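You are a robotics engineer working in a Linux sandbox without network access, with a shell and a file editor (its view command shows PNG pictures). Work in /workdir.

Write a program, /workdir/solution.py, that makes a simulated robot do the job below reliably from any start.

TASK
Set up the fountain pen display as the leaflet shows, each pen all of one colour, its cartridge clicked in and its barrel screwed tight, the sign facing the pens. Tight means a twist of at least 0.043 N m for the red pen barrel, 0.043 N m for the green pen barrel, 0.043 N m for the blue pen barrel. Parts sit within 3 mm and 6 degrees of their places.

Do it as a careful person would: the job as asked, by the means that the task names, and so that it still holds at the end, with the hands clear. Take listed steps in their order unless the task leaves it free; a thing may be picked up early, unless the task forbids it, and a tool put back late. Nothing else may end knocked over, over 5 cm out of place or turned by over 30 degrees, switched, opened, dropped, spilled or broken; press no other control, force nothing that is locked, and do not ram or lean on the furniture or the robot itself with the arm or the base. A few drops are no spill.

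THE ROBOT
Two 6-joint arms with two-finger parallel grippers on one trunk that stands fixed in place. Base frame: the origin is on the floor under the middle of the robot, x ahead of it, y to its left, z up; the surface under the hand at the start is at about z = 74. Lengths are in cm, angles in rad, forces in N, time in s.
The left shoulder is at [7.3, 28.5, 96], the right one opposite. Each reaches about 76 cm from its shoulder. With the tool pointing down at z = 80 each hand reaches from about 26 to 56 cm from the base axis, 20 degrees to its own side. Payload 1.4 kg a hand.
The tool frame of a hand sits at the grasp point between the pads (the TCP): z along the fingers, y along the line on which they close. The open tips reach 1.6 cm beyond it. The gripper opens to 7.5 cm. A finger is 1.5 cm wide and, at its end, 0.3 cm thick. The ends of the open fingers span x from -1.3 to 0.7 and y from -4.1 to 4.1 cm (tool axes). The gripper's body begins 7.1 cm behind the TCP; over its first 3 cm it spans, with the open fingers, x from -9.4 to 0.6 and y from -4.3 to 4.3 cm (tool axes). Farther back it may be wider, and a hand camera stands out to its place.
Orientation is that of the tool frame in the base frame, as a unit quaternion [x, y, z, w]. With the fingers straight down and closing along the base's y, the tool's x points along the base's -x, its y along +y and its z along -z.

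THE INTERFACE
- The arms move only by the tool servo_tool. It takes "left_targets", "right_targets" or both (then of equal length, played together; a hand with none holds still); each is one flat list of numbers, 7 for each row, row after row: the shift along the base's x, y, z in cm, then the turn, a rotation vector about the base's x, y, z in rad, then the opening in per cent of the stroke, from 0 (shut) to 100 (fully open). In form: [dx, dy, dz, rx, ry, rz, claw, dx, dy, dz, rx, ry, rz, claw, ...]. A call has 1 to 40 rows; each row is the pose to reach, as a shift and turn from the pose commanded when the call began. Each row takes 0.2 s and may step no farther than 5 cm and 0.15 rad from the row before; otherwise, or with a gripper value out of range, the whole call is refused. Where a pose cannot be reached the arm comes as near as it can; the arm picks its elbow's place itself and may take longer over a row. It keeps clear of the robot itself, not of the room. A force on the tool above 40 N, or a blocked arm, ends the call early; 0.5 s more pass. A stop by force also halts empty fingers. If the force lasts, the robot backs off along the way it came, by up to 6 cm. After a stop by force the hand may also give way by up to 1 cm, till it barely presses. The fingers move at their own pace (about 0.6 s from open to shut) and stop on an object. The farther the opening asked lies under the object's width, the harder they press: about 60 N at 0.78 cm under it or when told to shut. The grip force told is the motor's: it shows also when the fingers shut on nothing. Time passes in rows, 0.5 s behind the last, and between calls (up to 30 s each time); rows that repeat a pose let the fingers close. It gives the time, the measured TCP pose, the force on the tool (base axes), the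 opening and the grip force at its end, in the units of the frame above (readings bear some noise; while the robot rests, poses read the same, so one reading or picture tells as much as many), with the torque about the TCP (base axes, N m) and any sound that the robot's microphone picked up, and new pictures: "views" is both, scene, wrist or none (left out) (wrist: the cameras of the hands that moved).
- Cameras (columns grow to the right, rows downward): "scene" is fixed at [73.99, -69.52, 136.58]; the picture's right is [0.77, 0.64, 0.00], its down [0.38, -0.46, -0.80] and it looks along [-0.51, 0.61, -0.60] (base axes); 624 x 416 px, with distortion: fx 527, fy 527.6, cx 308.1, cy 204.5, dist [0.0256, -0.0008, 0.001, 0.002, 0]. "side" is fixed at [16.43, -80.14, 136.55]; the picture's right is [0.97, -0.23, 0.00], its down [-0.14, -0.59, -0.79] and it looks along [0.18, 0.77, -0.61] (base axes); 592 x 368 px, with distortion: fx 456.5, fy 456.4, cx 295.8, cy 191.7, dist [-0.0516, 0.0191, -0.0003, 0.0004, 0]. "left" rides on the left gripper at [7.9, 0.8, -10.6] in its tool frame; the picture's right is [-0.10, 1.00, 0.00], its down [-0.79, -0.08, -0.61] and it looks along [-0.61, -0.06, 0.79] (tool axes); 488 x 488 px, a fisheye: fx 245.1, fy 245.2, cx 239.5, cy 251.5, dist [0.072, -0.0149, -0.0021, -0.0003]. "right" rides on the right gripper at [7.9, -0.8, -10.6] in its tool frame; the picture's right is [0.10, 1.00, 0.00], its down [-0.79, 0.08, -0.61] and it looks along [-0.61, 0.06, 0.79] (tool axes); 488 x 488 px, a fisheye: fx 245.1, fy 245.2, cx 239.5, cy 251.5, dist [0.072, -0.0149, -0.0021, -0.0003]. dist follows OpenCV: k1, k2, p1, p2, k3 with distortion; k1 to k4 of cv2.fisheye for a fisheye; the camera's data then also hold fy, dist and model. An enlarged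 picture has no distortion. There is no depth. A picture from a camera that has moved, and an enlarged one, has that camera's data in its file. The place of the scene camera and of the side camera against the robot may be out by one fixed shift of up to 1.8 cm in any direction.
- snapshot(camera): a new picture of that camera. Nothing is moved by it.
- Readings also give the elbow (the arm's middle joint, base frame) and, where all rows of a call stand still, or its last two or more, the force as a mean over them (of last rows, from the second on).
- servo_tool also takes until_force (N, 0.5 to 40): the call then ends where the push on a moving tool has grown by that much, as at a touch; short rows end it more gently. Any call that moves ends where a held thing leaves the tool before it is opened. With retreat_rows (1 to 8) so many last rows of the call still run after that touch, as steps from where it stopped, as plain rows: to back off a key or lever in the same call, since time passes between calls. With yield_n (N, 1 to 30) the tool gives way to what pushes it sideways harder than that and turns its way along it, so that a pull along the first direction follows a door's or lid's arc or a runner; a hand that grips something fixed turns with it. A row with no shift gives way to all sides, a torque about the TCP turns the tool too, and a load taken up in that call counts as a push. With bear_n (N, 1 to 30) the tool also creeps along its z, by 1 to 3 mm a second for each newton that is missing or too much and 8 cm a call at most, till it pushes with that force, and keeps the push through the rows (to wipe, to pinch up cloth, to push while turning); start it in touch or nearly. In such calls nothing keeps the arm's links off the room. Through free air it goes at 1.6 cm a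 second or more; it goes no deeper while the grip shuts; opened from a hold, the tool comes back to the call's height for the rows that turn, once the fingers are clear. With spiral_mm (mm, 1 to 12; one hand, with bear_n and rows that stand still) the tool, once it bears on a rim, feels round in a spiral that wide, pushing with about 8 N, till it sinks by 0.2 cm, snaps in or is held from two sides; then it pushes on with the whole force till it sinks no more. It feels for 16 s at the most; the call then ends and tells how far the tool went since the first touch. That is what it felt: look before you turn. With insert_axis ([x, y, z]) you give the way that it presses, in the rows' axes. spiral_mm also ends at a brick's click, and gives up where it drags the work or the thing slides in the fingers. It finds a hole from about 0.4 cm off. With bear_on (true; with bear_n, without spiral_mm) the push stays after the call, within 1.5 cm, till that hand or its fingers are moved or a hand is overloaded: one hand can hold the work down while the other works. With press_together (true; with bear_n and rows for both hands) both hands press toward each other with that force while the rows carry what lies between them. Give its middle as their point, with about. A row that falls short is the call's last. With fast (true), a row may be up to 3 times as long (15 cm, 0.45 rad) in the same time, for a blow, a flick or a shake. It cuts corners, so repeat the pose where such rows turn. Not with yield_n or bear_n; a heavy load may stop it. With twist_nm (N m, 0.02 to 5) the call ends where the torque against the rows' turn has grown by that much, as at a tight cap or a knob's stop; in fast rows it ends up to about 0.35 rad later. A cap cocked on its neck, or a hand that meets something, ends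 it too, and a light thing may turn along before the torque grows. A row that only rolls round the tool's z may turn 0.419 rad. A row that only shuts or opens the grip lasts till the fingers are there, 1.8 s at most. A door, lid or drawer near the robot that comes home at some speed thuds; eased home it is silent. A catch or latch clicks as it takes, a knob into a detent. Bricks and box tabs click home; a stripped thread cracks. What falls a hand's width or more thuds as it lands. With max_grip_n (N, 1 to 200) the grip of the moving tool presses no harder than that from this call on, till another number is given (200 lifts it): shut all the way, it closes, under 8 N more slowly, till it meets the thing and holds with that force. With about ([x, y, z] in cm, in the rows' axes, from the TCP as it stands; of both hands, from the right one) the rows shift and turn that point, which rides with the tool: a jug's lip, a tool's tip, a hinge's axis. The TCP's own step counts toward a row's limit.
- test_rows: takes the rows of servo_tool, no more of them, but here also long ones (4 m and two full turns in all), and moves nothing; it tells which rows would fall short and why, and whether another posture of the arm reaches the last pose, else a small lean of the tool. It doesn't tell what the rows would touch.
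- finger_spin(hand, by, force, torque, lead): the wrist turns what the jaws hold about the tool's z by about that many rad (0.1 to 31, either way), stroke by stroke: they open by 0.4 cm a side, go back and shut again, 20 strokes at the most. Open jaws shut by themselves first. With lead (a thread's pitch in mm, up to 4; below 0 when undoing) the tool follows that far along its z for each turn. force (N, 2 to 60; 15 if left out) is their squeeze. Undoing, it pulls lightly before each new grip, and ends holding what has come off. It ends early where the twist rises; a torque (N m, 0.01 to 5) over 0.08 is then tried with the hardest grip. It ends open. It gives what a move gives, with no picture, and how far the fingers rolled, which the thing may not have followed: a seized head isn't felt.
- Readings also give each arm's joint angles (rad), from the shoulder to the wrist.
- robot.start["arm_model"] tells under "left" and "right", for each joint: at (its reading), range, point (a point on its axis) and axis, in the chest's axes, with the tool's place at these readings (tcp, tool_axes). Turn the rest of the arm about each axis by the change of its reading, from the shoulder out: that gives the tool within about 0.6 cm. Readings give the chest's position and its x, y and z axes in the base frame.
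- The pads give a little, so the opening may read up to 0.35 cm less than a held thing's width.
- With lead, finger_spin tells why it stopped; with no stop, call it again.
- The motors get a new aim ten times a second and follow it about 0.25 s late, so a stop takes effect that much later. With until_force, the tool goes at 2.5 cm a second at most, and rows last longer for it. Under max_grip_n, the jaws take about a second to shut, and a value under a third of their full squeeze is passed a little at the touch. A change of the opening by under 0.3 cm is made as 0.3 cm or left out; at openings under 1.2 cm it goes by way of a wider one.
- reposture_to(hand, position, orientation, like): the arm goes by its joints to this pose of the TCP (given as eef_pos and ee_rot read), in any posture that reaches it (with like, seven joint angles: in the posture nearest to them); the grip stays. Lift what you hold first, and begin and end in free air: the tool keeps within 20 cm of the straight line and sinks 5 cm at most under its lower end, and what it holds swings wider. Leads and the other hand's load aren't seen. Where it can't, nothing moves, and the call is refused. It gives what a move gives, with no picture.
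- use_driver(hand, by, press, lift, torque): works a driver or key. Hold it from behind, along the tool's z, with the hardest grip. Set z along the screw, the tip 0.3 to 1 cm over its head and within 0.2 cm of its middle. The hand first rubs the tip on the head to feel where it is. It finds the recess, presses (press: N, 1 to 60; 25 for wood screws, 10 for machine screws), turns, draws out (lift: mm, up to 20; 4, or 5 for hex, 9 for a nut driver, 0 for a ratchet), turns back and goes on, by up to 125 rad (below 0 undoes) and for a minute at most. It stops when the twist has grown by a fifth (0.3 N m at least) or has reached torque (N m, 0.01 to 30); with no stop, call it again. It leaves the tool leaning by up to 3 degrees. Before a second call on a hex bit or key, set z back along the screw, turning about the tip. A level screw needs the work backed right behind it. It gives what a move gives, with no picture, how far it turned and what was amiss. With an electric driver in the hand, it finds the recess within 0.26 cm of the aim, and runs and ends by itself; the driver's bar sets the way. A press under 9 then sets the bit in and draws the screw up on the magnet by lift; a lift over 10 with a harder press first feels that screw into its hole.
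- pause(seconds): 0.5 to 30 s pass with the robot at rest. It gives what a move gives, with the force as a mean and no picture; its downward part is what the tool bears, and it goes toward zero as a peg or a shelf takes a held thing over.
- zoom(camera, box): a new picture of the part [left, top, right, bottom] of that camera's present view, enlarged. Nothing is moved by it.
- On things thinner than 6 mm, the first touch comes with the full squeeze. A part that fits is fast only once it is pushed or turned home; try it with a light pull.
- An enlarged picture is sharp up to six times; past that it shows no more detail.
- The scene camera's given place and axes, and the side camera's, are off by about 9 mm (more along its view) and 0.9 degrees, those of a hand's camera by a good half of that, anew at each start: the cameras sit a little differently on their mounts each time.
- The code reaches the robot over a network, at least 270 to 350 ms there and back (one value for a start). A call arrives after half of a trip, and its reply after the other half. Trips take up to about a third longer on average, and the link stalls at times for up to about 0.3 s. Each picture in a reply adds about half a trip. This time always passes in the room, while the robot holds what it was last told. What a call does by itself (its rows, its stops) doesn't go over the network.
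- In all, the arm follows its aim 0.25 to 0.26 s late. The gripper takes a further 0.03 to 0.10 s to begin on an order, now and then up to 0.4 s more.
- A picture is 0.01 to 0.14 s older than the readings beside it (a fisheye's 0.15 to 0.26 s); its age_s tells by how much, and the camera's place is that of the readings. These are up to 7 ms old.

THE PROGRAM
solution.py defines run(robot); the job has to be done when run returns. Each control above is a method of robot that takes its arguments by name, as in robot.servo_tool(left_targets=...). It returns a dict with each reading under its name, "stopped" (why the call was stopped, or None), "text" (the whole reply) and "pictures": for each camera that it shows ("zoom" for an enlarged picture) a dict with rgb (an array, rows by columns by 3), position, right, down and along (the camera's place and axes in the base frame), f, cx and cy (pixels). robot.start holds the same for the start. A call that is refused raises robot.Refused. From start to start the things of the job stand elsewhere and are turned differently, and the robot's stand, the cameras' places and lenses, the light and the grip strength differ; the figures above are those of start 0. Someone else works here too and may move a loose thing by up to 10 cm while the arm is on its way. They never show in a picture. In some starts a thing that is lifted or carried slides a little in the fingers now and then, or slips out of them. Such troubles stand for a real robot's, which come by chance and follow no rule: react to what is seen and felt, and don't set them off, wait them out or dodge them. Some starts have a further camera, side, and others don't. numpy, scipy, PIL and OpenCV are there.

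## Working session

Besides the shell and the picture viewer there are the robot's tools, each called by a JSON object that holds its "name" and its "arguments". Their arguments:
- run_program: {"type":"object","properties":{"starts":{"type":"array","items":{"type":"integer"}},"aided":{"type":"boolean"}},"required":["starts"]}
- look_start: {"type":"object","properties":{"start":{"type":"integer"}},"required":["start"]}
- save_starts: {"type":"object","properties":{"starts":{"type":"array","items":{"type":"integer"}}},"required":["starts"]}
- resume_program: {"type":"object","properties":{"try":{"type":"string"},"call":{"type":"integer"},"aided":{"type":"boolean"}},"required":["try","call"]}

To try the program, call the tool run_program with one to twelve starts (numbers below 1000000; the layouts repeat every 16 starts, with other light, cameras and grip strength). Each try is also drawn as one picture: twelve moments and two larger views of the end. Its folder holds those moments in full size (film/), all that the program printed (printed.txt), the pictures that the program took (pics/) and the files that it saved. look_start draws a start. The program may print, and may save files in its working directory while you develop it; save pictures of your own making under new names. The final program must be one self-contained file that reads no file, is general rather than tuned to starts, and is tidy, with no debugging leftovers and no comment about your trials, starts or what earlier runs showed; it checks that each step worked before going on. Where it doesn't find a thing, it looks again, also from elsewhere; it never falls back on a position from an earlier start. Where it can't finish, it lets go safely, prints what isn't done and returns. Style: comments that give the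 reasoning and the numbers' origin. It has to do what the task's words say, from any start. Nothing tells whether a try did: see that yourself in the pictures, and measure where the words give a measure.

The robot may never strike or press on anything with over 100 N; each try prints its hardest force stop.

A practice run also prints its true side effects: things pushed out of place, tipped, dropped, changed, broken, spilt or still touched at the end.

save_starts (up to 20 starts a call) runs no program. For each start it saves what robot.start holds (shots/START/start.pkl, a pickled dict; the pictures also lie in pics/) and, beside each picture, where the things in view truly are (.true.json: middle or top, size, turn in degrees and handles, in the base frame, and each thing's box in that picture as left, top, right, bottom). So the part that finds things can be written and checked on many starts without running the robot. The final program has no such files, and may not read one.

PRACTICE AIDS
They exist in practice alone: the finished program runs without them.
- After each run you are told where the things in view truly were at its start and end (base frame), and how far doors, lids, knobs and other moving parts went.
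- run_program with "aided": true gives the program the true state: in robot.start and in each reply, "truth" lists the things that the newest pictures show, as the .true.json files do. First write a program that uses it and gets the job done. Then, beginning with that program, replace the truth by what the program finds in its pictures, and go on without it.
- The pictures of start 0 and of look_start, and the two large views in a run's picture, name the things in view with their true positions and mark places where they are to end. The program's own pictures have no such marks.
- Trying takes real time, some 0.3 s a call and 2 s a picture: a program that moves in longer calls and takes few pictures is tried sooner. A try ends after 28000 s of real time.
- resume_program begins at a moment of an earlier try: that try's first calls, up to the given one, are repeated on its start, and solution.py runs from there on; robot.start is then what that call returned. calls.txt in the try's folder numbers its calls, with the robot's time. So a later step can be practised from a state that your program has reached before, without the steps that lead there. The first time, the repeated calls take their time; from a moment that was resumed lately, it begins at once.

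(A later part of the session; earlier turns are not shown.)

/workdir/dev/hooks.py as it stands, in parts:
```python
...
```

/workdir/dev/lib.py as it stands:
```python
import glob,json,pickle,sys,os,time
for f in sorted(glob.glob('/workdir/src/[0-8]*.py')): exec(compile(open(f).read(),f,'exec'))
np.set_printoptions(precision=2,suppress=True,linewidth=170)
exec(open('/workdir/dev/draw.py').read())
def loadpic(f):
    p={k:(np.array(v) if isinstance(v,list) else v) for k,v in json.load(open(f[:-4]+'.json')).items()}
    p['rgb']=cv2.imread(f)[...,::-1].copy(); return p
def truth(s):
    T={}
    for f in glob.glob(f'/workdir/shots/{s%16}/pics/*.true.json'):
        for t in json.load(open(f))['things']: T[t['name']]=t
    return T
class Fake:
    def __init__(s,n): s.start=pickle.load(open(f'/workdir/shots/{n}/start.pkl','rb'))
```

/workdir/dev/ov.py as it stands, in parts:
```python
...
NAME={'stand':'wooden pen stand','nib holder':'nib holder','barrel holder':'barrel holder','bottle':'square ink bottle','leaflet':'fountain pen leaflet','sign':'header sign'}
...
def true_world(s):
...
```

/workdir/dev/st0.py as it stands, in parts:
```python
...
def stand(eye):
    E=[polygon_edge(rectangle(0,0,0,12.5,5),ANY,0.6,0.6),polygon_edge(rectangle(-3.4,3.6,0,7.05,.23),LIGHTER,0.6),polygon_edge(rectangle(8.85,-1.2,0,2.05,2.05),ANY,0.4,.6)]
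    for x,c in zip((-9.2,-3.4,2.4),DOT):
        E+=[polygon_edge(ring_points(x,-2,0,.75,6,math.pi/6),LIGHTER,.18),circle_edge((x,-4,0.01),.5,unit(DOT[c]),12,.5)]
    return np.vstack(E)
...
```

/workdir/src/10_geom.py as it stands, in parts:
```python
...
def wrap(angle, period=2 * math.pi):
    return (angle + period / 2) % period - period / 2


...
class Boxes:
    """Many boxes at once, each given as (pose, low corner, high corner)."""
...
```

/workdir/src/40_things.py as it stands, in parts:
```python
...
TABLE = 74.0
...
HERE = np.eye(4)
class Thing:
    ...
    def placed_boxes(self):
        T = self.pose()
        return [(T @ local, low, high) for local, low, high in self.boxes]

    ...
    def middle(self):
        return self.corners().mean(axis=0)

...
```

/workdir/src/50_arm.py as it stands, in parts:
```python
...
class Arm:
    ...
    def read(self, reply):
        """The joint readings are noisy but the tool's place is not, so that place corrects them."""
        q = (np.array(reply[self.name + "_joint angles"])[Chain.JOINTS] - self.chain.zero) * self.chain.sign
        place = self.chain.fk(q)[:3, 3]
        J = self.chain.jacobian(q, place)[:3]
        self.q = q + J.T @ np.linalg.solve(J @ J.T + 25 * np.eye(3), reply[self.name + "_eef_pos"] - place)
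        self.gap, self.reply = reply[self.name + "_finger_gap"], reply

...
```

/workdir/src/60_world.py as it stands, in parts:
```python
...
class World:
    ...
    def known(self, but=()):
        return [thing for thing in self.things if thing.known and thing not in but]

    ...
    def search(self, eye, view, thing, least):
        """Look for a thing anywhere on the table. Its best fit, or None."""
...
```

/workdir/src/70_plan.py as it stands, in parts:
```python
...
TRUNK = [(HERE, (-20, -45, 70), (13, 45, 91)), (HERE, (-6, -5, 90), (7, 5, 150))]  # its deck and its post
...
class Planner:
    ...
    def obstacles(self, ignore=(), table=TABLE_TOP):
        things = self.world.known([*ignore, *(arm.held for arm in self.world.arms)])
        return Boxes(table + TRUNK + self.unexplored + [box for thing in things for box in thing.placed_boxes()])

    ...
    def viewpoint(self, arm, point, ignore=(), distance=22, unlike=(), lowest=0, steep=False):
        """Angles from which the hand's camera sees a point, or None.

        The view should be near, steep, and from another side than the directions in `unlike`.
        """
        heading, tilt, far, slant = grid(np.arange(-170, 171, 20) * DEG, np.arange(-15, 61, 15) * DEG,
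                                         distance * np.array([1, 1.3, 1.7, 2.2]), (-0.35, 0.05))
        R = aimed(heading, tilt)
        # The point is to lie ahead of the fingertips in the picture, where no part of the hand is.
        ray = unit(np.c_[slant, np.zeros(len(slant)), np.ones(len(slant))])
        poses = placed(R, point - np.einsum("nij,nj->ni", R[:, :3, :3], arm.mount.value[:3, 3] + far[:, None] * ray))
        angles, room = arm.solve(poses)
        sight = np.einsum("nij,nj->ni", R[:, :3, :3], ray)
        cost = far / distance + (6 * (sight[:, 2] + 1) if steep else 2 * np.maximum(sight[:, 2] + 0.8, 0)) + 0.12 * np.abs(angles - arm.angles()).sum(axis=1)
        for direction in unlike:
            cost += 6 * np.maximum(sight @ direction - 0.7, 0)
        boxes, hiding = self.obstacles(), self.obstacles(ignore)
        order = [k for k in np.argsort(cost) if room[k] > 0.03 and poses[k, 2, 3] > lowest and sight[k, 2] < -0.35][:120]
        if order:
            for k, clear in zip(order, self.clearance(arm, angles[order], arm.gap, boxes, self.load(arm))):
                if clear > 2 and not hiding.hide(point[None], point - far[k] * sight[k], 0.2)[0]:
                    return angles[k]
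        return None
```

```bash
            raise Trouble(f"the {part.name} is not where it was")

    def shut_on(self, arm, part, width, force):
        """Grip a part, and take it to lie between the pads."""
        arm.grip(0, force)
        if not width - 0.4 < arm.gap < width + 0.3:
            raise Trouble(f"the {arm.name} hand shut to {arm.gap:.2f} cm on the {part.name}")
        T = inv(arm.pose()) @ part.pose()
        pad = np.array([0, 0, TIP - 0.5])
        T = shift(*pad) @ pose(swing(T[:3, :3] @ part.face(T[1, :3], width), EY)) @ shift(*-pad) @ T
        T[1, 3] = 0
        arm.held = part
        self.world.put(part, arm, T, part.play(0.12) + part.roll_doubt(width))

    def let_go(self, arm, spare=1.4):
        arm.held = None
        arm.grip(arm.gap + spare)

    def pick(self, arm, part, grip, opening):
        """Pick a part up from where it rests."""
        def goal(height):
            return shift(z=height) @ self.planner.open_pose(part, grip, opening)

        self.park(self.world.other(arm))
        arm.opening = opening
        over = part.corners()[:, 2].max() + 0.4 + lowest_tip(goal(0), opening, -EZ)
        self.travel(arm, arm.solve(goal(over + 3.5))[0])
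        self.insist_on(arm, part)
        self.close_in(arm, lambda: goal(over), 1.6 * EZ, lambda: self.insist_on(arm, part), (opening - grip.span) / 6)
        if part.lies():
            # The table sets the depth: the fingertips rest on it with about a newton.
            arm.move(shift(z=-0.4) @ part.grip_frame() @ grip.entry, 0.4, free=False)
        else:
            arm.move(goal(0), 0.5)
        self.shut_on(arm, part, grip.width, part.squeeze)
        arm.move(shift(z=over + 2.5) @ arm.pose(), 0.5)
        self.check_hold(arm)

    def check_hold(self, arm):
        """See how a part lies in the hand, as it may have slid."""
        part = arm.held
        if arm.gap < 0.15:
            raise Trouble(f"the {part.name} has slipped out of the hand")
        self.world.belief.loosen(part.node, part.play(0.05))
        self.insist_on(arm, part)

    def hand_over(self, giver, part):
        taker = self.world.other(giver)
        meetings = self.planner.meetings(part.node.value, giver.gap, part, self.planner.placings(taker, part))
        self.park(taker)
        for angles, grip in itertools.islice(self.planner.handovers(giver, part.node.value, giver.gap, meetings), 0, 200, 40):
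            def goal(back):
                return part.pose() @ grip.T @ shift(z=-back)

            self.travel(giver, angles)
            self.check_hold(giver)
            taker.opening = grip.width + 1.4
            if taker.can_reach([goal(6), goal(3), goal(-0.5)]):
                break
        else:
            raise Trouble(f"the hands find no place to pass the {part.name}")
        over = 0.4 + lowest_tip(inv(part.pose()) @ goal(0) @ shift(z=0), 0, -EZ) + part.boxes[-1][2][2]
        self.travel(taker, taker.solve(goal(over + 4))[0])
        self.insist_on(taker, part)
        self.close_in(taker, lambda: goal(over), -1.6 * goal(0)[:3, 2], lambda: self.insist_on(taker, part), 0.15)
        self.close_in(taker, lambda: goal(0), -(over + 0.6) * goal(0)[:3, 2], lambda: self.insist_on(taker, part), 0.12)
        self.shut_on(taker, part, grip.width, part.squeeze)
        self.let_go(giver, 1.0)
        giver.move(giver.pose() @ shift(z=-5), 0.5)
        self.check_hold(taker)

    def fetch(self, part):
        """Get a part into a hand that can set it in place. Returns that arm."""
        planner, plans = self.planner, []
        placings = {arm: planner.placings(arm, part) for arm in self.world.arms}
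        for arm in self.world.arms:
            picks = planner.picks(arm, part)
            plans += [(cost + placings[arm][grip.kind] - grip.cost / 2, arm, grip, opening)
                      for cost, grip, opening in picks if grip.kind in placings[arm]]
            for cost, grip, opening in picks:
                if cost + 2 > min([plan[0] for plan in plans], default=np.inf):
                    break
                meetings = planner.meetings(inv(grip.T), grip.width, part, placings[self.world.other(arm)])
                if meetings:
                    plans.append((cost + 2 + meetings[0][0], arm, grip, opening))
        if not plans:
            raise Trouble(f"no hand can get at the {part.name}")
        _, arm, grip, opening = min(plans, key=lambda plan: plan[0])
        self.pick(arm, part, grip, opening)
        if grip.kind in placings[arm]:
            return arm
        self.hand_over(arm, part)
        return self.world.other(arm)

    def sight(self, arm, part, wide):
        """See a held part and its seat together."""
        world = self.world
        things = [world.stand] + [thing for thing in self.planner.bases(part)[1:] if thing is not world.stand] + [part]
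        points = np.vstack([part.corners(), apply(part.seats()[0], part.entry * EZ)])
        seen = self.look(arm, things, points, 6.0 if wide else 2.0)
        if seen[0] is False or seen[-1] is False:
            raise Trouble(f"the {part.name if seen[0] else 'stand'} is not where it was")
        if wide:
            for eye in world.fixed:
                self.look(eye, things, points, 4.0)

    def set_in(self, arm, part):
        """Lower a held part into its seat, as far as it goes lightly."""
        self.park(self.world.other(arm))
        turned = self.planner.best_seat(arm, part)
        if turned is None:
            raise Trouble(f"the {arm.name} hand cannot set the {part.name} in place")

        def goal(height, aside=(0, 0)):
            return shift(*aside, height) @ part.seats()[turned] @ inv(part.node.value)

        def off():
            return part.pose()[:3, 3] - part.seats()[turned][:3, 3] + part.close_fit * (part.pose()[:3, 2] - EZ)

        self.travel(arm, arm.solve(goal(part.clear + 2.5))[0])
        self.check_hold(arm)
        self.sight(arm, part, True)
        self.close_in(arm, lambda: goal(part.clear + 0.5), 1.5 * EZ, lambda: self.sight(arm, part, True), 0.12)
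        back = min(part.entry + 1.2, 2.4)
        if part.clear > part.entry:
            self.close_in(arm, lambda: goal(part.entry + 0.4), (back - 0.8) * EZ, lambda: self.sight(arm, part, False), 0.08)
        misses = []
        for _ in range(14):
            arm.come_down(goal(-0.1, next_try(misses)), back * EZ, free=False)
            if off()[2] < part.entry - 0.35:
                return
            misses.append(off()[:2])
            self.world.belief.loosen(part.node, part.play(0.03))
            if len(misses) % 3 == 1:
                self.sight(arm, part, False)
        raise Trouble(f"the {part.name} does not go into its place")


def next_try(misses):
    """Where to come down next: at the likeliest place for the hole, given where it was not."""
    places = np.column_stack(grid(*[np.arange(-0.3, 0.31, 0.02)] * 2))
    chance = np.exp(-0.5 * np.square(places / 0.09).sum(axis=1))
    for miss in misses:
        chance *= 1 - 0.9 * np.exp(-0.5 * np.square((places - miss) / 0.055).sum(axis=1))
    return places[chance.argmax()]
E
python - <<'E'
s=open('/workdir/src/40_things.py').read()
s=s.replace("    loose = True\n","    sure = 0.7       # the share of its outline that must fit when it is searched for\n    loose = True\n",1)
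s=s.replace("yaws, turns, loose = np.arange(-135, -44, 3) * DEG, (0,), False","yaws, turns, loose, sure = np.arange(-135, -44, 3) * DEG, (0,), False, 0.4")
s=s.replace('''    def face(self, direction):
        """The way across it, near this direction of its frame, in which flat pads come to lie."""
        angle = math.atan2(direction[1], direction[0])
        angle -= wrap(angle - self.first_face, self.faces_apart)
        return np.array([math.cos(angle), math.sin(angle), 0])
''','''    def face(self, direction, width):
        """The way across it, near this direction of its frame, in which the pads come to lie."""
        angle = math.atan2(direction[1], direction[0])
        if width == self.flats[0]:
            angle -= wrap(angle - self.flats[1], self.flats[2])
        return np.array([math.cos(angle), math.sin(angle), 0])

    def roll_doubt(self, width):
        return variances(0, 0, 0, 0, 0, 0.01 if width == self.flats[0] else 0.05)
''')
s=s.replace("    base = seat = None\n","    flats = (None, 0, 0)  # the width across its flat sides, the first one's direction, their spacing\n    close_fit = 0.0  # the height on it at which the close fit begins\n    base = seat = None\n")
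s=s.replace("fold, first_face, faces_apart = 24, 0.0, 1e-6","fold = 24")
s=s.replace("fold, faces_apart, clear, entry, squeeze = 6, 60 * DEG, 3.06, 1.2, 45","fold, flats, squeeze = 6, (FLATS, 0, 60 * DEG), 45\n    clear, entry, close_fit = 3.06, 1.2, 1.86")
s=s.replace("first_face, faces_apart = math.pi / 2, math.pi","flats = (0.4, math.pi / 2, math.pi)")
s=s.replace("fold, first_face, faces_apart = 4, 0.0, math.pi / 2","fold, flats, sure = 4, (4.0, 0, math.pi / 2), 0.55")
s=s.replace("    clear = entry = 1.2\n    seat = shift(z=Nib.length - entry)","    in_holder = (-3, -1)\n    clear = entry = 1.2\n    seat = shift(z=Nib.length - entry)")
s=s.replace("    seat, entry = shift(z=Nib.COLLAR)","    in_holder = (3, 0)\n    seat, entry = shift(z=Nib.COLLAR)")
open('/workdir/src/40_things.py','w').write(s)
p=open('/workdir/src/70_plan.py').read()
p=p.replace("unlike=(), lowest=0):","unlike=(), lowest=0, steep=False):").replace("2 * np.maximum(sight[:, 2] + 0.8, 0)","(6 * (sight[:, 2] + 1) if steep else 2 * np.maximum(sight[:, 2] + 0.8, 0))")
open('/workdir/src/70_plan.py','w').write(p)
l=open('/workdir/src/75_look.py').read()
l=l.replace("        self.planner = Planner(self.world)\n","        self.planner, self.colours_known = Planner(self.world), False\n")
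open('/workdir/src/75_look.py','w').write(l)
E
cat > dev/hooks.py <<'E'


# ======================= development hooks (not in the final program) =======================
import os, pickle, sys, time, traceback
np.set_printoptions(precision=2, suppress=True, linewidth=200)
exec(open('/workdir/dev/draw.py').read())
class DEV: calls=0; t=0.0; depth=0; n=0; job=None; f=None; view=None; items=[]; notes=[]; pics=0; robot=None
def log(*a):
    if DEV.f is None: DEV.f=open('log.txt','w'); os.makedirs('ov',exist_ok=True)
    print('%4d %4.0f'%(DEV.calls,DEV.t),' '*DEV.depth,*a,file=DEV.f,flush=True)
def nm(x):
    if hasattr(x,'name'): return x.name
    if isinstance(x,Grip):
        return 'grip(tilt %.0f w %.2f span %.2f c %.1f)'%(math.degrees(math.atan2(-x.T[2,0],-x.T[2,2])),x.width,x.span,x.cost)
    if isinstance(x,(list,tuple)): return '['+','.join(nm(y) for y in x)+']'
    if isinstance(x,float): return '%.2f'%x
    if isinstance(x,np.ndarray): return str(x) if x.size<8 else 'arr'
    return '' if callable(x) else str(x)
class Spy:
    def __init__(s,r): s.__dict__['r']=r
    def __getattr__(s,k):
        f=getattr(s.r,k)
        if k in('start','Refused'): return f
        def call(**kw):
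            DEV.calls+=1; r=f(**kw); DEV.t=r.get('time_s',DEV.t)
            if k in('zoom','snapshot'): DEV.pics+=1
            odd=[l for l in r['text'].split('\n') if any(w in l.lower() for w in('sound','click','thud','crack','short','heard','left the'))]
            if r.get('stopped') or odd: log('!!',k,r.get('stopped'),' / '.join(odd)[:300])
            return r
        return call
    def __reduce__(s): return (int,())
def traced(cls,*names):
    for n in names:
        def mk(f,n):
            def g(self,*a,**k):
                log('>',n,*[nm(x) for x in a]); DEV.depth+=1
                try: return f(self,*a,**k)
                finally: DEV.depth-=1
            return g
        if hasattr(cls,n): setattr(cls,n,mk(getattr(cls,n),n))
def flush_view():
    if DEV.view is not None:
        v,name=DEV.view
        cv2.imwrite('ov/%s.jpg'%name,draw(v,DEV.items,1.0,0.6,name+'\n'+'\n'.join(DEV.notes))[...,::-1])
    DEV.view,DEV.items,DEV.notes=None,[],[]
_pic=World.picture
def picture(self,eye,*a,**k):
    flush_view(); v=_pic(self,eye,*a,**k); v.tag='%04d_%s'%(DEV.calls,eye.name); DEV.view=(v,v.tag); return v
World.picture=picture
def note(view,th,fit,col,what):
    if DEV.view and DEV.view[0] is view and fit.seen:
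        DEV.items.append((th.outline,fit.T,col)); DEV.notes.append('%s %s %.2f/%d'%(what,th.name,fit.agree,fit.seen))
_fit,_learn,_search,_obs=World.fit,World.learn,World.search,World.observe
def fit(self,eye,view,th,*a,**k):
    f=_fit(self,eye,view,th,*a,**k); f.view=view; DEV.last=f if not k else DEV.last; return f
def search(self,eye,view,th,least):
    f=_search(self,eye,view,th,least)
    if f is None: log('  search',eye.name,th.name,'none')
    else: f.view=view
    return f
def learn(self,eye,th,f):
    rd,nd=lambda: inv(eye.camera())@th.pose(),eye.camera_nodes()+th.nodes()
    su=self.belief.surprise(rd,nd,f); T0=rd(); _learn(self,eye,th,f); T1=rd(); d=gap_between(T0,T1)
    note(f.view,th,Fit(T1,agree=f.agree,seen=f.seen),(0,255,255),'')
    log('  %s sees %s %.2f/%d su %.1f d %s r %s'%(eye.name,th.name,f.agree,f.seen,su,10*(T1-T0)[:3,3].round(2),(d[3:]/DEG).round(1)))
    with open('fits.pkl','ab') as o: pickle.dump((getattr(f.view,'tag',None),th.name,T1,f.agree,eye.camera(),th.parent and th.parent.name),o)
def observe(self,eye,view,th,*a,**k):
    r=_obs(self,eye,view,th,*a,**k)
    if r is False: note(view,th,DEV.last,(255,0,0),'NO'); log('  %s MISSES %s %.2f/%d'%(eye.name,th.name,DEV.last.agree,DEV.last.seen))
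    return r
World.fit,World.learn,World.search,World.observe=fit,learn,search,observe
_follow,_grip=Arm.follow,Arm.grip
def follow(self,path,*a,**k):
    _follow(self,path,*a,**k); T=self.pose()
    log('  %s %d rows at %s miss mm %s q %s'%(self.name,len(path),T[:3,3].round(1),(10*(T-self.chain.fk(path[-1]))[:3,3]).round(1),np.round(1e3*(self.angles()-path[-1])).astype(int)))
def grip(self,*a,**k):
    _grip(self,*a,**k); log('  %s grip %s -> gap %.2f force %.1f'%(self.name,a,self.gap,self.reply[self.name+'_grasp_force']))
Arm.follow,Arm.grip=follow,grip
for cls in (Lookout,Hands,globals().get('Job')):
    if cls: traced(cls,*[n for n,f in vars(cls).items() if callable(f) and n[0]!='_' and n not in
        ('look','nearest_arms','park','travel','furnish','set_out','insist_on','spot') and not isinstance(f,staticmethod)])
def report(job):
    w=job.world
    for th in w.known():
        T=th.pose(); log('  =',th.name,apply(T,(0,0,getattr(th,'length',0)/2)).round(2),'yaw %.1f'%(yaw_of(T)/DEG if not(isinstance(th,Rod) and th.lies()) else math.atan2(-T[1,2],-T[0,2])/DEG-90),'lean %.1f'%(lean_of(T)/DEG),th.parent and th.parent.name)
    for a in w.arms: log('  =',a.name,'offsets',a.offset.value/DEG,'sd',np.sqrt(np.diag(w.belief.P)[a.offset.at])/DEG,'sag',a.sag*1e3)
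def save(job,name):
    for e in job.world.arms+job.world.fixed: e.lens._blurred={}
    for a in job.world.arms: a.reply={k:v for k,v in a.reply.items() if k!='pictures'}
    pickle.dump((job,DEV.calls),open('cp_%s.pkl'%name,'wb')); log('CHECKPOINT',name,DEV.calls)
def load(path,robot):
    job,DEV.calls=pickle.load(open(path,'rb')); job.world.robot=robot
    for a in job.world.arms: a.robot=robot
    return job
class _M: pass
_m=_M(); _m.__dict__=globals(); sys.modules['sol']=_m
for _c in list(globals().values()):
    if isinstance(_c,type) and _c.__module__==Thing.__module__ and _c is not Thing: _c.__module__='sol'
Thing.__module__='sol'
def run(robot):
    t0=time.process_time()
    try: main(Spy(robot))
    except Exception as e:
        log(traceback.format_exc()); print('EXC',repr(e)[:200])
    flush_view()
    if DEV.job: report(DEV.job)
    print('calls',DEV.calls,'pics',DEV.pics,'t %.0f'%DEV.t,'cpu %.0f'%(time.process_time()-t0))
E
cat > build.sh <<'E'
#!/bin/bash
# ./build.sh            -> final program;  ./build.sh dev/m1.py -> with hooks and that main
cd /workdir; cat src/*.py > solution.py
[ -n "$1" ] && cat dev/hooks.py $1 >> solution.py
python -c "import ast;ast.parse(open('solution.py').read())" && wc -l solution.py
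E
chmod +x build.sh
cat > dev/m1.py <<'E'
def main(robot):
    job=DEV.job=Hands(robot); job.survey(); save(job,'survey'); report(job)
E
./build.sh dev/m1.py; python -c "
import time;t=time.time();exec(open('solution.py').read());print(time.time()-t)"
```

```text
2131 solution.py
0.9011886119842529
```

{"name": "run_program", "arguments": {"starts": [0,2,6,13]}}

```text
start 0: the program ran to its end; ended at 14 s after 10 calls; force stops 0; side effects: none; picture: runs/009_start0/film.png
truly, at the start (base frame, cm): wooden pen stand middle [44.3, -6.9, 76.0], turned 69.0 degrees; red nib unit middle [27.9, 26.2, 74.7], turned 131.0 degrees; green nib unit middle [21.9, -2.6, 74.7], turned -111.0 degrees; blue nib unit middle [50.8, 26.6, 74.7], turned -18.0 degrees; header sign middle [43.5, 25.0, 80.6], turned -101.0 degrees; square ink bottle middle [30.3, -7.1, 76.8], turned -156.0 degrees; red ink cartridge middle [29.9, -40.4, 76.9], turned -88.0 degrees; red pen barrel middle [35.7, -35.0, 80.2], turned -88.0 degrees; green ink cartridge middle [29.6, -30.0, 76.9], turned -88.0 degrees; green pen barrel middle [35.6, -29.8, 80.2], turned -88.0 degrees; blue ink cartridge middle [29.7, -35.2, 76.9], turned -88.0 degrees; blue pen barrel middle [35.9, -40.2, 80.2], turned -88.0 degrees; barrel holder middle [32.7, -35.1, 75.8], turned -88.0 degrees; nib holder middle [39.9, 25.7, 75.9], turned -101.0 degrees; fountain pen leaflet middle [68.9, -10.6, 87.3], turned -87.0 degrees
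truly, at the end (base frame, cm): wooden pen stand middle [44.3, -6.9, 76.0], turned 69.0 degrees; red nib unit middle [27.9, 26.2, 74.7], turned 131.0 degrees; green nib unit middle [21.9, -2.6, 74.7], turned -111.0 degrees; blue nib unit middle [50.8, 26.6, 74.7], turned -18.0 degrees; header sign middle [43.5, 25.0, 80.6], turned -101.0 degrees; square ink bottle middle [30.3, -7.1, 76.8], turned -156.0 degrees; red ink cartridge middle [29.9, -40.4, 76.9], turned -88.0 degrees; red pen barrel middle [35.7, -35.0, 80.2], turned -88.0 degrees; green ink cartridge middle [29.6, -30.0, 76.9], turned -88.0 degrees; green pen barrel middle [35.6, -29.8, 80.2], turned -88.0 degrees; blue ink cartridge middle [29.7, -35.2, 76.9], turned -88.0 degrees; blue pen barrel middle [35.9, -40.2, 80.2], turned -88.0 degrees; barrel holder middle [32.7, -35.1, 75.8], turned -88.0 degrees; nib holder middle [39.9, 25.7, 75.9], turned -101.0 degrees
EXC Trouble("the left hand's camera does not find the stand")
calls 10 pics 8 t 8 cpu 2

start 2: the program ran to its end; ended at 12 s after 10 calls; force stops 0; side effects: none; picture: runs/009_start2/film.png
truly, at the start (base frame, cm): wooden pen stand middle [58.4, 11.3, 76.0], turned 96.0 degrees; red nib unit middle [39.8, 36.9, 74.7], turned -75.0 degrees; green nib unit middle [55.5, 46.2, 74.7], turned 168.0 degrees; blue nib unit middle [41.8, 48.8, 74.7], turned 130.0 degrees; header sign middle [52.4, 40.4, 80.6], turned -85.0 degrees; square ink bottle middle [59.9, -16.3, 76.8], turned 174.0 degrees; red ink cartridge middle [41.8, -18.8, 76.9], turned -101.0 degrees; red pen barrel middle [48.6, -14.8, 80.2], turned -101.0 degrees; green ink cartridge middle [43.7, -8.6, 76.9], turned -101.0 degrees;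 green pen barrel middle [49.6, -9.7, 80.2], turned -101.0 degrees; blue ink cartridge middle [42.7, -13.7, 76.9], turned -101.0 degrees; blue pen barrel middle [47.7, -20.0, 80.2], turned -101.0 degrees; nib holder middle [48.7, 40.0, 75.9], turned -85.0 degrees; barrel holder middle [45.7, -14.3, 75.8], turned -101.0 degrees
truly, at the end (base frame, cm): wooden pen stand middle [58.4, 11.3, 76.0], turned 96.0 degrees; red nib unit middle [39.8, 36.9, 74.7], turned -75.0 degrees; green nib unit middle [55.5, 46.2, 74.7], turned 168.0 degrees; blue nib unit middle [41.8, 48.8, 74.7], turned 130.0 degrees; header sign middle [52.4, 40.4, 80.6], turned -85.0 degrees; square ink bottle middle [59.9, -16.3, 76.8], turned 174.0 degrees; red ink cartridge middle [41.8, -18.8, 76.9], turned -101.0 degrees; red pen barrel middle [48.6, -14.8, 80.2], turned -101.0 degrees; green ink cartridge middle [43.7, -8.6, 76.9], turned -101.0 degrees; green pen barrel middle [49.6, -9.7, 80.2], turned -101.0 degrees; blue ink cartridge middle [42.7, -13.7, 76.9], turned -101.0 degrees; blue pen barrel middle [47.7, -20.0, 80.2], turned -101.0 degrees; nib holder middle [48.7, 40.0, 75.9], turned -85.0 degrees
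EXC Trouble("the left hand's camera does not find the stand")
calls 10 pics 8 t 6 cpu 2

start 6: the program ran to its end; ended at 12 s after 10 calls; force stops 0; side effects: none; picture: runs/009_start6/film.png
truly, at the start (base frame, cm): wooden pen stand middle [54.3, -4.4, 76.0], turned 101.0 degrees; red nib unit middle [44.1, 15.7, 74.7], turned -155.0 degrees; green nib unit middle [48.0, 33.8, 74.7], turned 88.0 degrees; blue nib unit middle [54.3, 20.1, 74.7], turned -165.0 degrees; header sign middle [65.0, 21.9, 80.6], turned -72.0 degrees; square ink bottle middle [40.3, -17.0, 76.8], turned -165.0 degrees; red ink cartridge middle [43.1, -37.9, 76.9], turned -100.0 degrees; red pen barrel middle [49.8, -33.7, 80.2], turned -100.0 degrees; green ink cartridge middle [44.8, -27.6, 76.9], turned -100.0 degrees; green pen barrel middle [50.7, -28.6, 80.2], turned -100.0 degrees; blue ink cartridge middle [43.9, -32.7, 76.9], turned -100.0 degrees; blue pen barrel middle [49.0, -38.9, 80.2], turned -100.0 degrees; barrel holder middle [46.9, -33.2, 75.8], turned -100.0 degrees; nib holder middle [61.5, 20.8, 75.9], turned -72.0 degrees
truly, at the end (base frame, cm): wooden pen stand middle [54.3, -4.4, 76.0], turned 101.0 degrees; red nib unit middle [44.1, 15.7, 74.7], turned -155.0 degrees; green nib unit middle [48.0, 33.8, 74.7], turned 88.0 degrees; blue nib unit middle [54.3, 20.1, 74.7], turned -165.0 degrees; header sign middle [65.0, 21.9, 80.6], turned -72.0 degrees; square ink bottle middle [40.3, -17.0, 76.8], turned -165.0 degrees; red ink cartridge middle [43.1, -37.9, 76.9], turned -100.0 degrees; red pen barrel middle [49.8, -33.7, 80.2], turned -100.0 degrees; green ink cartridge middle [44.8, -27.6, 76.9], turned -100.0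 degrees; green pen barrel middle [50.7, -28.6, 80.2], turned -100.0 degrees; blue ink cartridge middle [43.9, -32.7, 76.9], turned -100.0 degrees; blue pen barrel middle [49.0, -38.9, 80.2], turned -100.0 degrees; barrel holder middle [46.9, -33.2, 75.8], turned -100.0 degrees
EXC Trouble("the left hand's camera does not find the stand")
calls 10 pics 8 t 6 cpu 2

start 13: the program ran to its end; ended at 14 s after 12 calls; force stops 0; side effects: none; picture: runs/009_start13/film.png
truly, at the start (base frame, cm): wooden pen stand middle [57.6, -3.5, 76.0], turned 93.0 degrees; red nib unit middle [45.4, 29.7, 74.7], turned -173.0 degrees; green nib unit middle [59.8, 13.3, 74.7], turned -65.0 degrees; blue nib unit middle [31.7, 27.1, 74.7], turned 165.0 degrees; header sign middle [44.9, 22.3, 80.6], turned -69.0 degrees; square ink bottle middle [40.7, -8.6, 76.8], turned 96.0 degrees; red ink cartridge middle [49.8, -35.3, 76.9], turned -55.0 degrees; red pen barrel middle [51.7, -27.6, 80.2], turned -55.0 degrees; green ink cartridge middle [43.8, -26.8, 76.9], turned -55.0 degrees; green pen barrel middle [48.7, -23.4, 80.2], turned -55.0 degrees; blue ink cartridge middle [46.8, -31.1, 76.9], turned -55.0 degrees; blue pen barrel middle [54.7, -31.9, 80.2], turned -55.0 degrees; nib holder middle [41.4, 21.0, 75.9], turned -69.0 degrees; barrel holder middle [49.2, -29.3, 75.8], turned -55.0 degrees
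truly, at the end (base frame, cm): wooden pen stand middle [57.6, -3.5, 76.0], turned 93.0 degrees; red nib unit middle [45.4, 29.7, 74.7], turned -173.0 degrees; green nib unit middle [59.8, 13.3, 74.7], turned -65.0 degrees; blue nib unit middle [31.7, 27.1, 74.7], turned 165.0 degrees; header sign middle [44.9, 22.3, 80.6], turned -69.0 degrees; square ink bottle middle [40.7, -8.6, 76.8], turned 96.0 degrees; red ink cartridge middle [49.8, -35.3, 76.9], turned -55.0 degrees; red pen barrel middle [51.7, -27.6, 80.2], turned -55.0 degrees; green ink cartridge middle [43.8, -26.8, 76.9], turned -55.0 degrees; green pen barrel middle [48.7, -23.4, 80.2], turned -55.0 degrees; blue ink cartridge middle [46.8, -31.1, 76.9], turned -55.0 degrees; blue pen barrel middle [54.7, -31.9, 80.2], turned -55.0 degrees; barrel holder middle [49.2, -29.3, 75.8], turned -55.0 degrees; nib holder middle [41.4, 21.0, 75.9], turned -69.0 degrees
EXC Trouble("the left hand's camera does not find the stand")
calls 12 pics 10 t 7 cpu 2
```

```bash
cd /workdir; head -32 runs/009_start0/log.txt | cut -c1-150; cat > /tmp/t5.py <<'E'
exec(open('/workdir/dev/ov.py').read())
w=true_world(0); pl=Planner(w); a=w.arms[0]
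print(pl.viewpoint(a,w.stand.middle(),[w.stand],26,[],93))
pl.unexplored=[(HERE, (14, -70, TABLE), (90, 70, 85))]
print(pl.viewpoint(a,w.stand.middle(),[w.stand],26,[],93))
E
python /tmp/t5.py
```

```text
   0    0  > survey
   0    0   > find [stand,barrel holder,nib holder,leaflet]
   1    5      left 21 rows at [23.1 50.  99. ] miss mm [1.3 0.5 0.2] q [-4  6 -7  3 -5 -9]
   2    8      right 12 rows at [ 22.9 -49.9  98.5] miss mm [-1.1  0.5 -5. ] q [ 2 15  7  0  4 -5]
   4    8      scene sees stand 1.00/318 su 1.5 d [ -0.  -16.1 -11.9] r [ 0.6  0.3 -0. ]
   5    8      search scene barrel holder none
   6    8      scene sees barrel holder 0.91/309 su 0.6 d [ 0.  -0.2 -0.1] r [-0.  0. -0.]
   7    8      scene sees nib holder 0.95/258 su 0.7 d [-0.   0.3  0.2] r [ 0. -0.  0.]
   8    8      scene sees leaflet 0.63/94 su 0.5 d [ 0.  -0.1 -0. ] r [ 0. -0. -0.]
   9    8   > read_colours scene
  10    8      scene sees barrel holder 0.93/223 su 0.5 d [0.  0.  0.1] r [0. 0. 0.]
  10    8   > calibrate left
  10    8    > go_and_see left [45.   -7.59 76.  ]
  10    8    > go_and_see left [45.   -7.59 76.  ]
  10    8    > go_and_see left [45.   -7.59 76.  ]
  10    8    > go_and_see left [45.   -7.59 76.  ]
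  10    8    > go_and_see left [45.   -7.59 76.  ]
  10    8    > go_and_see left [45.   -7.59 76.  ]
  10    8    > go_and_see left [45.   -7.59 76.  ]
  10    8  Traceback (most recent call last):
  File "solution.py", line 2124, in run
    try: main(Spy(robot))
         ~~~~^^^^^^^^^^^^
  File "solution.py", line 2131, in main
    job=DEV.job=Hands(robot); job.survey(); save(job,'survey'); report(job)
                              ~~~~~~~~~~^^
  File "solution.py", line 2059, in g
    try: return f(self,*a,**k)
                ~^^^^^^^^^^^^^
  File "solution.py", line 1849, in survey
    self.calibrate(arm)
    ~~~~~~~~~~~~~~^^^^^
[-0.83  0.89  0.74  1.09 -0.31 -0.58]
None
```

```bash
cd /workdir; python - <<'E'
p=open('src/70_plan.py').read()
p=p.replace("boxes, hiding = self.obstacles(), self.obstacles(ignore)","boxes = self.obstacles()\n        hiding = Boxes(TRUNK + [box for thing in self.world.known(ignore) for box in thing.placed_boxes()])")
open('src/70_plan.py','w').write(p)
E
./build.sh dev/m1.py
cat > dev/cmp.py <<'E'
# compare the final report of a run with the truth of its layout
exec(open('/workdir/dev/ov.py').read())
import re
for d in sys.argv[1:]:
    s=int(d.rstrip('/').split('start')[-1]); tr=truth(s); seen={}
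    for l in open(d+'/log.txt'):
        m=re.search(r'= ([a-z ]+) \[(.*?)\] yaw (\S+)',l)
        if m: seen[m[1]]=(np.array(m[2].split(),float),float(m[3]))
    out=[]
    for n,(p,y) in seen.items():
        t=tr.get(NAME.get(n,n))
        if t and n not in('leaflet','sign'): out.append('%s %s %.1f'%(n[:5],(p-t['centre'])[:2].round(1),wrap(y-t['yaw'],90 if n=='bottle' else 360)))
    print(s,' | '.join(out))
E
```

```text
2132 solution.py
```

{"name": "run_program", "arguments": {"starts": [2,6,13]}}

```text
start 2: the program ran to its end; ended at 111 s after 55 calls; force stops 0; side effects: none; picture: runs/010_start2/film.png
truly, at the start (base frame, cm): wooden pen stand middle [58.4, 11.3, 76.0], turned 96.0 degrees; red nib unit middle [39.8, 36.9, 74.7], turned -75.0 degrees; green nib unit middle [55.5, 46.2, 74.7], turned 168.0 degrees; blue nib unit middle [41.8, 48.8, 74.7], turned 130.0 degrees; header sign middle [52.4, 40.4, 80.6], turned -85.0 degrees; square ink bottle middle [59.9, -16.3, 76.8], turned 174.0 degrees; red ink cartridge middle [41.8, -18.8, 76.9], turned -101.0 degrees; red pen barrel middle [48.6, -14.8, 80.2], turned -101.0 degrees; green ink cartridge middle [43.7, -8.6, 76.9], turned -101.0 degrees; green pen barrel middle [49.6, -9.7, 80.2], turned -101.0 degrees; blue ink cartridge middle [42.7, -13.7, 76.9], turned -101.0 degrees; blue pen barrel middle [47.7, -20.0, 80.2], turned -101.0 degrees; nib holder middle [48.7, 40.0, 75.9], turned -85.0 degrees; barrel holder middle [45.7, -14.3, 75.8], turned -101.0 degrees
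truly, at the end (base frame, cm): wooden pen stand middle [58.4, 11.3, 76.0], turned 96.0 degrees; red nib unit middle [39.8, 36.9, 74.7], turned -75.0 degrees; green nib unit middle [55.5, 46.2, 74.7], turned 168.0 degrees; blue nib unit middle [41.8, 48.8, 74.7], turned 130.0 degrees; header sign middle [52.4, 40.4, 80.6], turned -85.0 degrees; square ink bottle middle [59.9, -16.3, 76.8], turned 174.0 degrees; red ink cartridge middle [41.8, -18.8, 76.9], turned -101.0 degrees; red pen barrel middle [48.6, -14.8, 80.2], turned -101.0 degrees; green ink cartridge middle [43.7, -8.6, 76.9], turned -101.0 degrees; green pen barrel middle [49.6, -9.7, 80.2], turned -101.0 degrees; blue ink cartridge middle [42.7, -13.7, 76.9], turned -101.0 degrees; blue pen barrel middle [47.7, -20.0, 80.2], turned -101.0 degrees; nib holder middle [48.7, 40.0, 75.9], turned -85.0 degrees
calls 55 pics 37 t 110 cpu 9

start 6: the program ran to its end; ended at 97 s after 48 calls; force stops 0; side effects: none; picture: runs/010_start6/film.png
truly, at the start (base frame, cm): wooden pen stand middle [54.3, -4.4, 76.0], turned 101.0 degrees; red nib unit middle [44.1, 15.7, 74.7], turned -155.0 degrees; green nib unit middle [48.0, 33.8, 74.7], turned 88.0 degrees; blue nib unit middle [54.3, 20.1, 74.7], turned -165.0 degrees; header sign middle [65.0, 21.9, 80.6], turned -72.0 degrees; square ink bottle middle [40.3, -17.0, 76.8], turned -165.0 degrees; red ink cartridge middle [43.1, -37.9, 76.9], turned -100.0 degrees; red pen barrel middle [49.8, -33.7, 80.2], turned -100.0 degrees; green ink cartridge middle [44.8, -27.6, 76.9], turned -100.0 degrees; green pen barrel middle [50.7, -28.6, 80.2], turned -100.0 degrees; blue ink cartridge middle [43.9, -32.7, 76.9], turned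 -100.0 degrees; blue pen barrel middle [49.0, -38.9, 80.2], turned -100.0 degrees; barrel holder middle [46.9, -33.2, 75.8], turned -100.0 degrees; nib holder middle [61.5, 20.8, 75.9], turned -72.0 degrees
truly, at the end (base frame, cm): wooden pen stand middle [54.3, -4.4, 76.0], turned 101.0 degrees; red nib unit middle [44.1, 15.7, 74.7], turned -155.0 degrees; green nib unit middle [48.0, 33.8, 74.7], turned 88.0 degrees; blue nib unit middle [54.3, 20.1, 74.7], turned -165.0 degrees; header sign middle [65.0, 21.9, 80.6], turned -72.0 degrees; square ink bottle middle [40.3, -17.0, 76.8], turned -165.0 degrees; red ink cartridge middle [43.1, -37.9, 76.9], turned -100.0 degrees; red pen barrel middle [49.8, -33.7, 80.2], turned -100.0 degrees; green ink cartridge middle [44.8, -27.6, 76.9], turned -100.0 degrees; green pen barrel middle [50.7, -28.6, 80.2], turned -100.0 degrees; blue ink cartridge middle [43.9, -32.7, 76.9], turned -100.0 degrees; blue pen barrel middle [49.0, -38.9, 80.2], turned -100.0 degrees; nib holder middle [61.5, 20.8, 75.9], turned -72.0 degrees; barrel holder middle [46.9, -33.2, 75.8], turned -100.0 degrees; fountain pen leaflet middle [79.7, -14.9, 87.3], turned -81.0 degrees
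calls 48 pics 33 t 96 cpu 8

start 13: the program ran to its end; ended at 67 s after 37 calls; force stops 0; side effects: none; picture: runs/010_start13/film.png
truly, at the start (base frame, cm): wooden pen stand middle [57.6, -3.5, 76.0], turned 93.0 degrees; red nib unit middle [45.4, 29.7, 74.7], turned -173.0 degrees; green nib unit middle [59.8, 13.3, 74.7], turned -65.0 degrees; blue nib unit middle [31.7, 27.1, 74.7], turned 165.0 degrees; header sign middle [44.9, 22.3, 80.6], turned -69.0 degrees; square ink bottle middle [40.7, -8.6, 76.8], turned 96.0 degrees; red ink cartridge middle [49.8, -35.3, 76.9], turned -55.0 degrees; red pen barrel middle [51.7, -27.6, 80.2], turned -55.0 degrees; green ink cartridge middle [43.8, -26.8, 76.9], turned -55.0 degrees; green pen barrel middle [48.7, -23.4, 80.2], turned -55.0 degrees; blue ink cartridge middle [46.8, -31.1, 76.9], turned -55.0 degrees; blue pen barrel middle [54.7, -31.9, 80.2], turned -55.0 degrees; nib holder middle [41.4, 21.0, 75.9], turned -69.0 degrees; barrel holder middle [49.2, -29.3, 75.8], turned -55.0 degrees
truly, at the end (base frame, cm): wooden pen stand middle [57.6, -3.5, 76.0], turned 93.0 degrees; red nib unit middle [45.4, 29.7, 74.7], turned -173.0 degrees; green nib unit middle [59.8, 13.3, 74.7], turned -65.0 degrees; blue nib unit middle [31.7, 27.1, 74.7], turned 165.0 degrees; header sign middle [44.9, 22.3, 80.6], turned -69.0 degrees; square ink bottle middle [40.7, -8.6, 76.8], turned 96.0 degrees; red ink cartridge middle [49.8, -35.3, 76.9], turned -55.0 degrees; red pen barrel middle [51.7, -27.6, 80.2], turned -55.0 degrees; green ink cartridge middle [43.8, -26.8, 76.9], turned -55.0 degrees; green pen barrel middle [48.7, -23.4, 80.2], turned -55.0 degrees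; blue ink cartridge middle [46.8, -31.1, 76.9], turned -55.0 degrees; blue pen barrel middle [54.7, -31.9, 80.2], turned -55.0 degrees; barrel holder middle [49.2, -29.3, 75.8], turned -55.0 degrees; nib holder middle [41.4, 21.0, 75.9], turned -69.0 degrees
calls 37 pics 27 t 63 cpu 7
```

```bash
cd /workdir; python dev/cmp.py runs/010_start{2,6,13}; grep -v '^.\{10\} *= ' runs/010_start2/log.txt | cut -c1-125 | sed -n 10,90p; grep -h offsets runs/010*/log.txt | cut -c12-170 | uniq | awk 'NR%4==1||NR%4==2'
```

```text
2 stand [-0.   0.6] 0.5 | nib h [-0.4  0.6] 1.0 | barre [0.3 0.5] 1.1 | bottl [ 1.9 -0.3] 0.1 | red n [-0.4  0.4] 0.0 | green [-0.4  0.7] 1.8 | blue  [-1.   0.4] 0.9
6 stand [0.2 0.6] 0.8 | nib h [0.1 0.7] 0.1 | barre [0.4 0.6] 0.8 | bottl [0. 1.] 2.3 | red n [0.1 0.7] 0.9 | green [0.1 0.6] 0.4 | blue  [0.2 0.8] 0.3
13 stand [-0.1 -0.7] -1.4 | nib h [ 0.4 -0.5] -1.0 | barre [-0.6 -0.6] -1.1 | bottl [-0.2 -1. ] -2.3 | red n [ 0.5 -0.5] -1.6 | green [ 0.1 -0.8] 0.7 | blue  [ 0.5 -0.3] -1.1
   9    6     side MISSES nib holder 0.42/229
   9    6     side MISSES barrel holder 0.51/57
   9    6     side MISSES stand 0.54/318
   9    6   > read_colours scene
  10    6      scene sees barrel holder 0.97/221 su 0.3 d [0. 0. 0.] r [ 0.  0. -0.]
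  10    6   > calibrate left
  10    6    > go_and_see left [57.48 11.1  76.  ]
  11   17       left 23 rows at [57.5 10.  94.1] miss mm [-1.2 -0.   0.1] q [ 0 -4  7  0  0 -5]
  12   17      left sees stand 1.00/306 su 1.1 d [9.7 4.1 8.3] r [-0.8 -0.7 -2.7]
  12   17      left sees stand 1.00/306 su 0.1 d [ 0.  0. -0.] r [ 0. -0. -0.]
  12   17      left sees barrel holder 0.98/116 su 0.6 d [ 0.  -0.2 -0.1] r [ 0. -0. -0.]
  13   17      left sees barrel holder 0.95/23 su 0.7 d [0. 0. 0.] r [ 0. -0. -0.]
  13   17      left sees stand 1.00/318 su 1.2 d [0.  0.1 0. ] r [ 0. -0. -0.]
  13   17    > go_and_see left [48.73 40.03 75.9 ]
  14   25       left 17 rows at [49.7 39.7 95.4] miss mm [ 1.6 -0.8 -3.3] q [-1  8  0 -6  3  2]
  15   25      left sees nib holder 0.98/141 su 1.1 d [2.  0.5 0.5] r [-0.1 -0.  -0.1]
  16   25      left sees nib holder 0.99/164 su 2.4 d [ 0.3 -0.2  0.5] r [0.1 0.1 0. ]
  16   25    > go_and_see left [58.23 11.19 76.01]
  17   29       left 14 rows at [48.4  4.5 94. ] miss mm [ 0.2 -1.1 -1.1] q [ 0  2 -2 -2  5  0]
  18   29      left sees stand 1.00/318 su 2.7 d [-1.1  0.2 -1. ] r [-0.   0.6  0.1]
  18   29      left sees nib holder 0.99/230 su 1.6 d [ 0.2  0.  -1. ] r [-0.1 -0.   0.1]
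  19   29      left sees nib holder 1.00/34 su 0.9 d [ 0.1  0.  -0. ] r [ 0. -0.  0.]
  19   29      left sees stand 0.99/318 su 2.1 d [ 0.2  0.2 -0.1] r [ 0.   0.1 -0. ]
  19   29   > calibrate right
  19   29    > go_and_see right [58.15 11.27 76.01]
  20   36       left 23 rows at [23.  50.1 99.1] miss mm [-0.3  1.5  1.4] q [ 1  1 -7  3 -7 -4]
  21   42       right 27 rows at [52.1  5.  98.9] miss mm [-0.4 -1.7  3.3] q [ -1 -15  17 -10   4   8]
  22   42      right sees stand 1.00/308 su 1.1 d [-6.4 -4.8  0.4] r [ 0.3  0.8 -1.7]
  22   42      right sees stand 1.00/308 su 0.3 d [ 0.   0.1 -0.1] r [ 0.1  0.  -0. ]
  22   42      right sees nib holder 0.95/235 su 1.8 d [-0.2  0.4  0.1] r [-0.   0.  -0.1]
  23   42      right sees nib holder 0.97/70 su 1.5 d [ 0.   0.2 -0. ] r [0. 0. 0.]
  23   42      right sees stand 1.00/316 su 2.1 d [0.1 0.1 0.1] r [ 0.  0. -0.]
  23   42    > go_and_see right [ 45.64 -14.17  75.  ]
  24   49       right 15 rows at [ 49.6 -17.5  93.1] miss mm [0.9 1.7 0. ] q [  1  10 -18   9  -7  -3]
  25   49      right sees stand 0.99/109 su 1.1 d [-0.5 -1.5 -2.2] r [ 0.2 -0.2  0.1]
  25   49      right sees barrel holder 1.00/102 su 1.3 d [0.6 0.5 0.6] r [ 0.1 -0.1  0.2]
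  26   49      right sees barrel holder 1.00/113 su 2.4 d [0.2 0.3 0. ] r [-0.  -0.1  0. ]
  26   49    > go_and_see right [58.32 11.69 76.  ]
  27   54       right 13 rows at [47.5 10.5 93.2] miss mm [-0.3 -0.1 -3. ] q [ 1  8 -7 10  5  6]
  28   54      right sees stand 1.00/318 su 2.7 d [-2.3  2.8  2.3] r [-0.2 -0.4 -0.3]
  28   54      right sees barrel holder 0.87/17 su 0.5 d [-0.   0.1 -0.1] r [-0. -0. -0.]
  28   54      right sees nib holder 0.99/93 su 2.6 d [-0.1  1.2  0.4] r [-0.1  0.2 -0.1]
  29   54      right sees nib holder 1.00/18 su 0.8 d [-0.   0.1 -0.1] r [0. 0. 0.]
  29   54      right sees stand 0.99/318 su 2.1 d [ 0.1 -0.   0.2] r [0.1 0.  0. ]
  29   54   > find [bottle,red nib unit,green nib unit,blue nib unit]
  30   62      right 30 rows at [ 23.1 -50.   99.1] miss mm [ 1.  -0.1  1.3] q [ 0 -6  0 -4 -2  8]
  32   62      search scene bottle none
  33   62      scene sees red nib unit 0.79/103 su 0.9 d [ 0.1 -0.4  0.3] r [-0.1  0.2 -1.4]
  34   62      scene sees green nib unit 0.70/109 su 0.4 d [-0.6  0.9 -0.7] r [-0.9 -0.4 -3.4]
  35   62      search scene blue nib unit none
  36   62      search scene blue nib unit none
  38   62      side sees bottle 0.67/193 su 0.7 d [0.  3.7 4.4] r [-0.3  0.4 -0. ]
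  38   62    > go_and_see left [58. 24. 74.]
  38   62    > go_and_see left [58. 42. 74.]
  39   77       left 21 rows at [56.2 39.5 92.9] miss mm [-0.1 -0.3  1.9] q [-1 -9  9 -8  0 -7]
  41   77      search left blue nib unit none
  41   77    > go_and_see left [58.  6. 74.]
  41   77    > go_and_see right [ 58. -12.  74.]
  42   86       left 21 rows at [23.  50.1 99.1] miss mm [-0.1  1.3  1.1] q [ -1   6 -11   7  -4   9]
  43   91       right 20 rows at [ 53.6 -26.1  90.1] miss mm [-1.7 -1.7  0. ] q [-5 -6 12 -5 -3 -9]
  44   91    > go_and_see right [ 58. -30.  74.]
  45   94       right 7 rows at [ 49.4 -41.7  90. ] miss mm [ 2.1 -1.1 -1.4] q [  1  12 -15   4   5  -7]
  46   94    > go_and_see right [ 58. -45.  74.]
  47   97       right 6 rows at [ 45.6 -52.6  90. ] miss mm [-1.7  3.3 -1. ] q [ 4 -5 11  1  3 -5]
  48   97    > go_and_see left [36. 24. 74.]
  49  102       right 20 rows at [ 23.  -50.1  98.9] miss mm [ 0.5 -0.6 -0.7] q [-1  4 -1 -1  1  7]
  50  106       left 12 rows at [40.1 32.9 94.6] miss mm [-0.9 -1.5  0.5] q [ 1 -7  9 -5  9  1]
  52  106      search left blue nib unit none
  52  106    > go_and_see left [36. 42. 74.]
  53  110       left 9 rows at [33.3 51.5 94.5] miss mm [-1.1 -0.6 -0.4] q [ 0  1  0  5 -3 -2]
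  55  110      left sees blue nib unit 0.87/109 su 0.7 d [-0.3 -0.2  0.6] r [ 0.2  0.3 -0. ]
  55  110  CHECKPOINT survey 55
  = left offsets [-2.74 -0.27 -0.17 -1.43 -3.37  5.7 ] sd [0.18 0.54 0.83 0.37 0.18 0.27] sag [-1.06  1.58 -5.57  1.35 -2.02  4.29]
  = right offsets [-1.15  0.4  -0.14  2.04 -0.07 -0.07] sd [0.27 0.38 0.62 0.36 0.19 0.25] sag [-3.36 -1.38  2.25  0.53 -0.3  -3.12]
  = left offsets [ 0.69 -0.17  0.41  0.2  -0.52 -2.74] sd [0.24 0.34 0.55 0.36 0.18 0.27] sag [ 0.62  1.62 -2.13 -0.9   4.8   1.35]
  = right offsets [ 0.05 -0.08  0.24 -0.71 -1.92 -1.29] sd [0.18 0.47 0.77 0.4  0.21 0.27] sag [-1.81 -6.79  6.13 -2.05  0.83 -2.25]
  = left offsets [ 0.2  -0.16  0.11  0.1  -0.96  2.48] sd [0.19 0.42 0.69 0.36 0.15 0.23] sag [-0.78 -1.65 -3.14  2.52  0.59 -2.64]
  = right offsets [ 1.38  1.25 -1.44 -0.22  2.54  2.18] sd [0.21 0.43 0.74 0.43 0.16 0.26] sag [-3.32  1.35 -1.86  2.3   0.79 -3.66]
```

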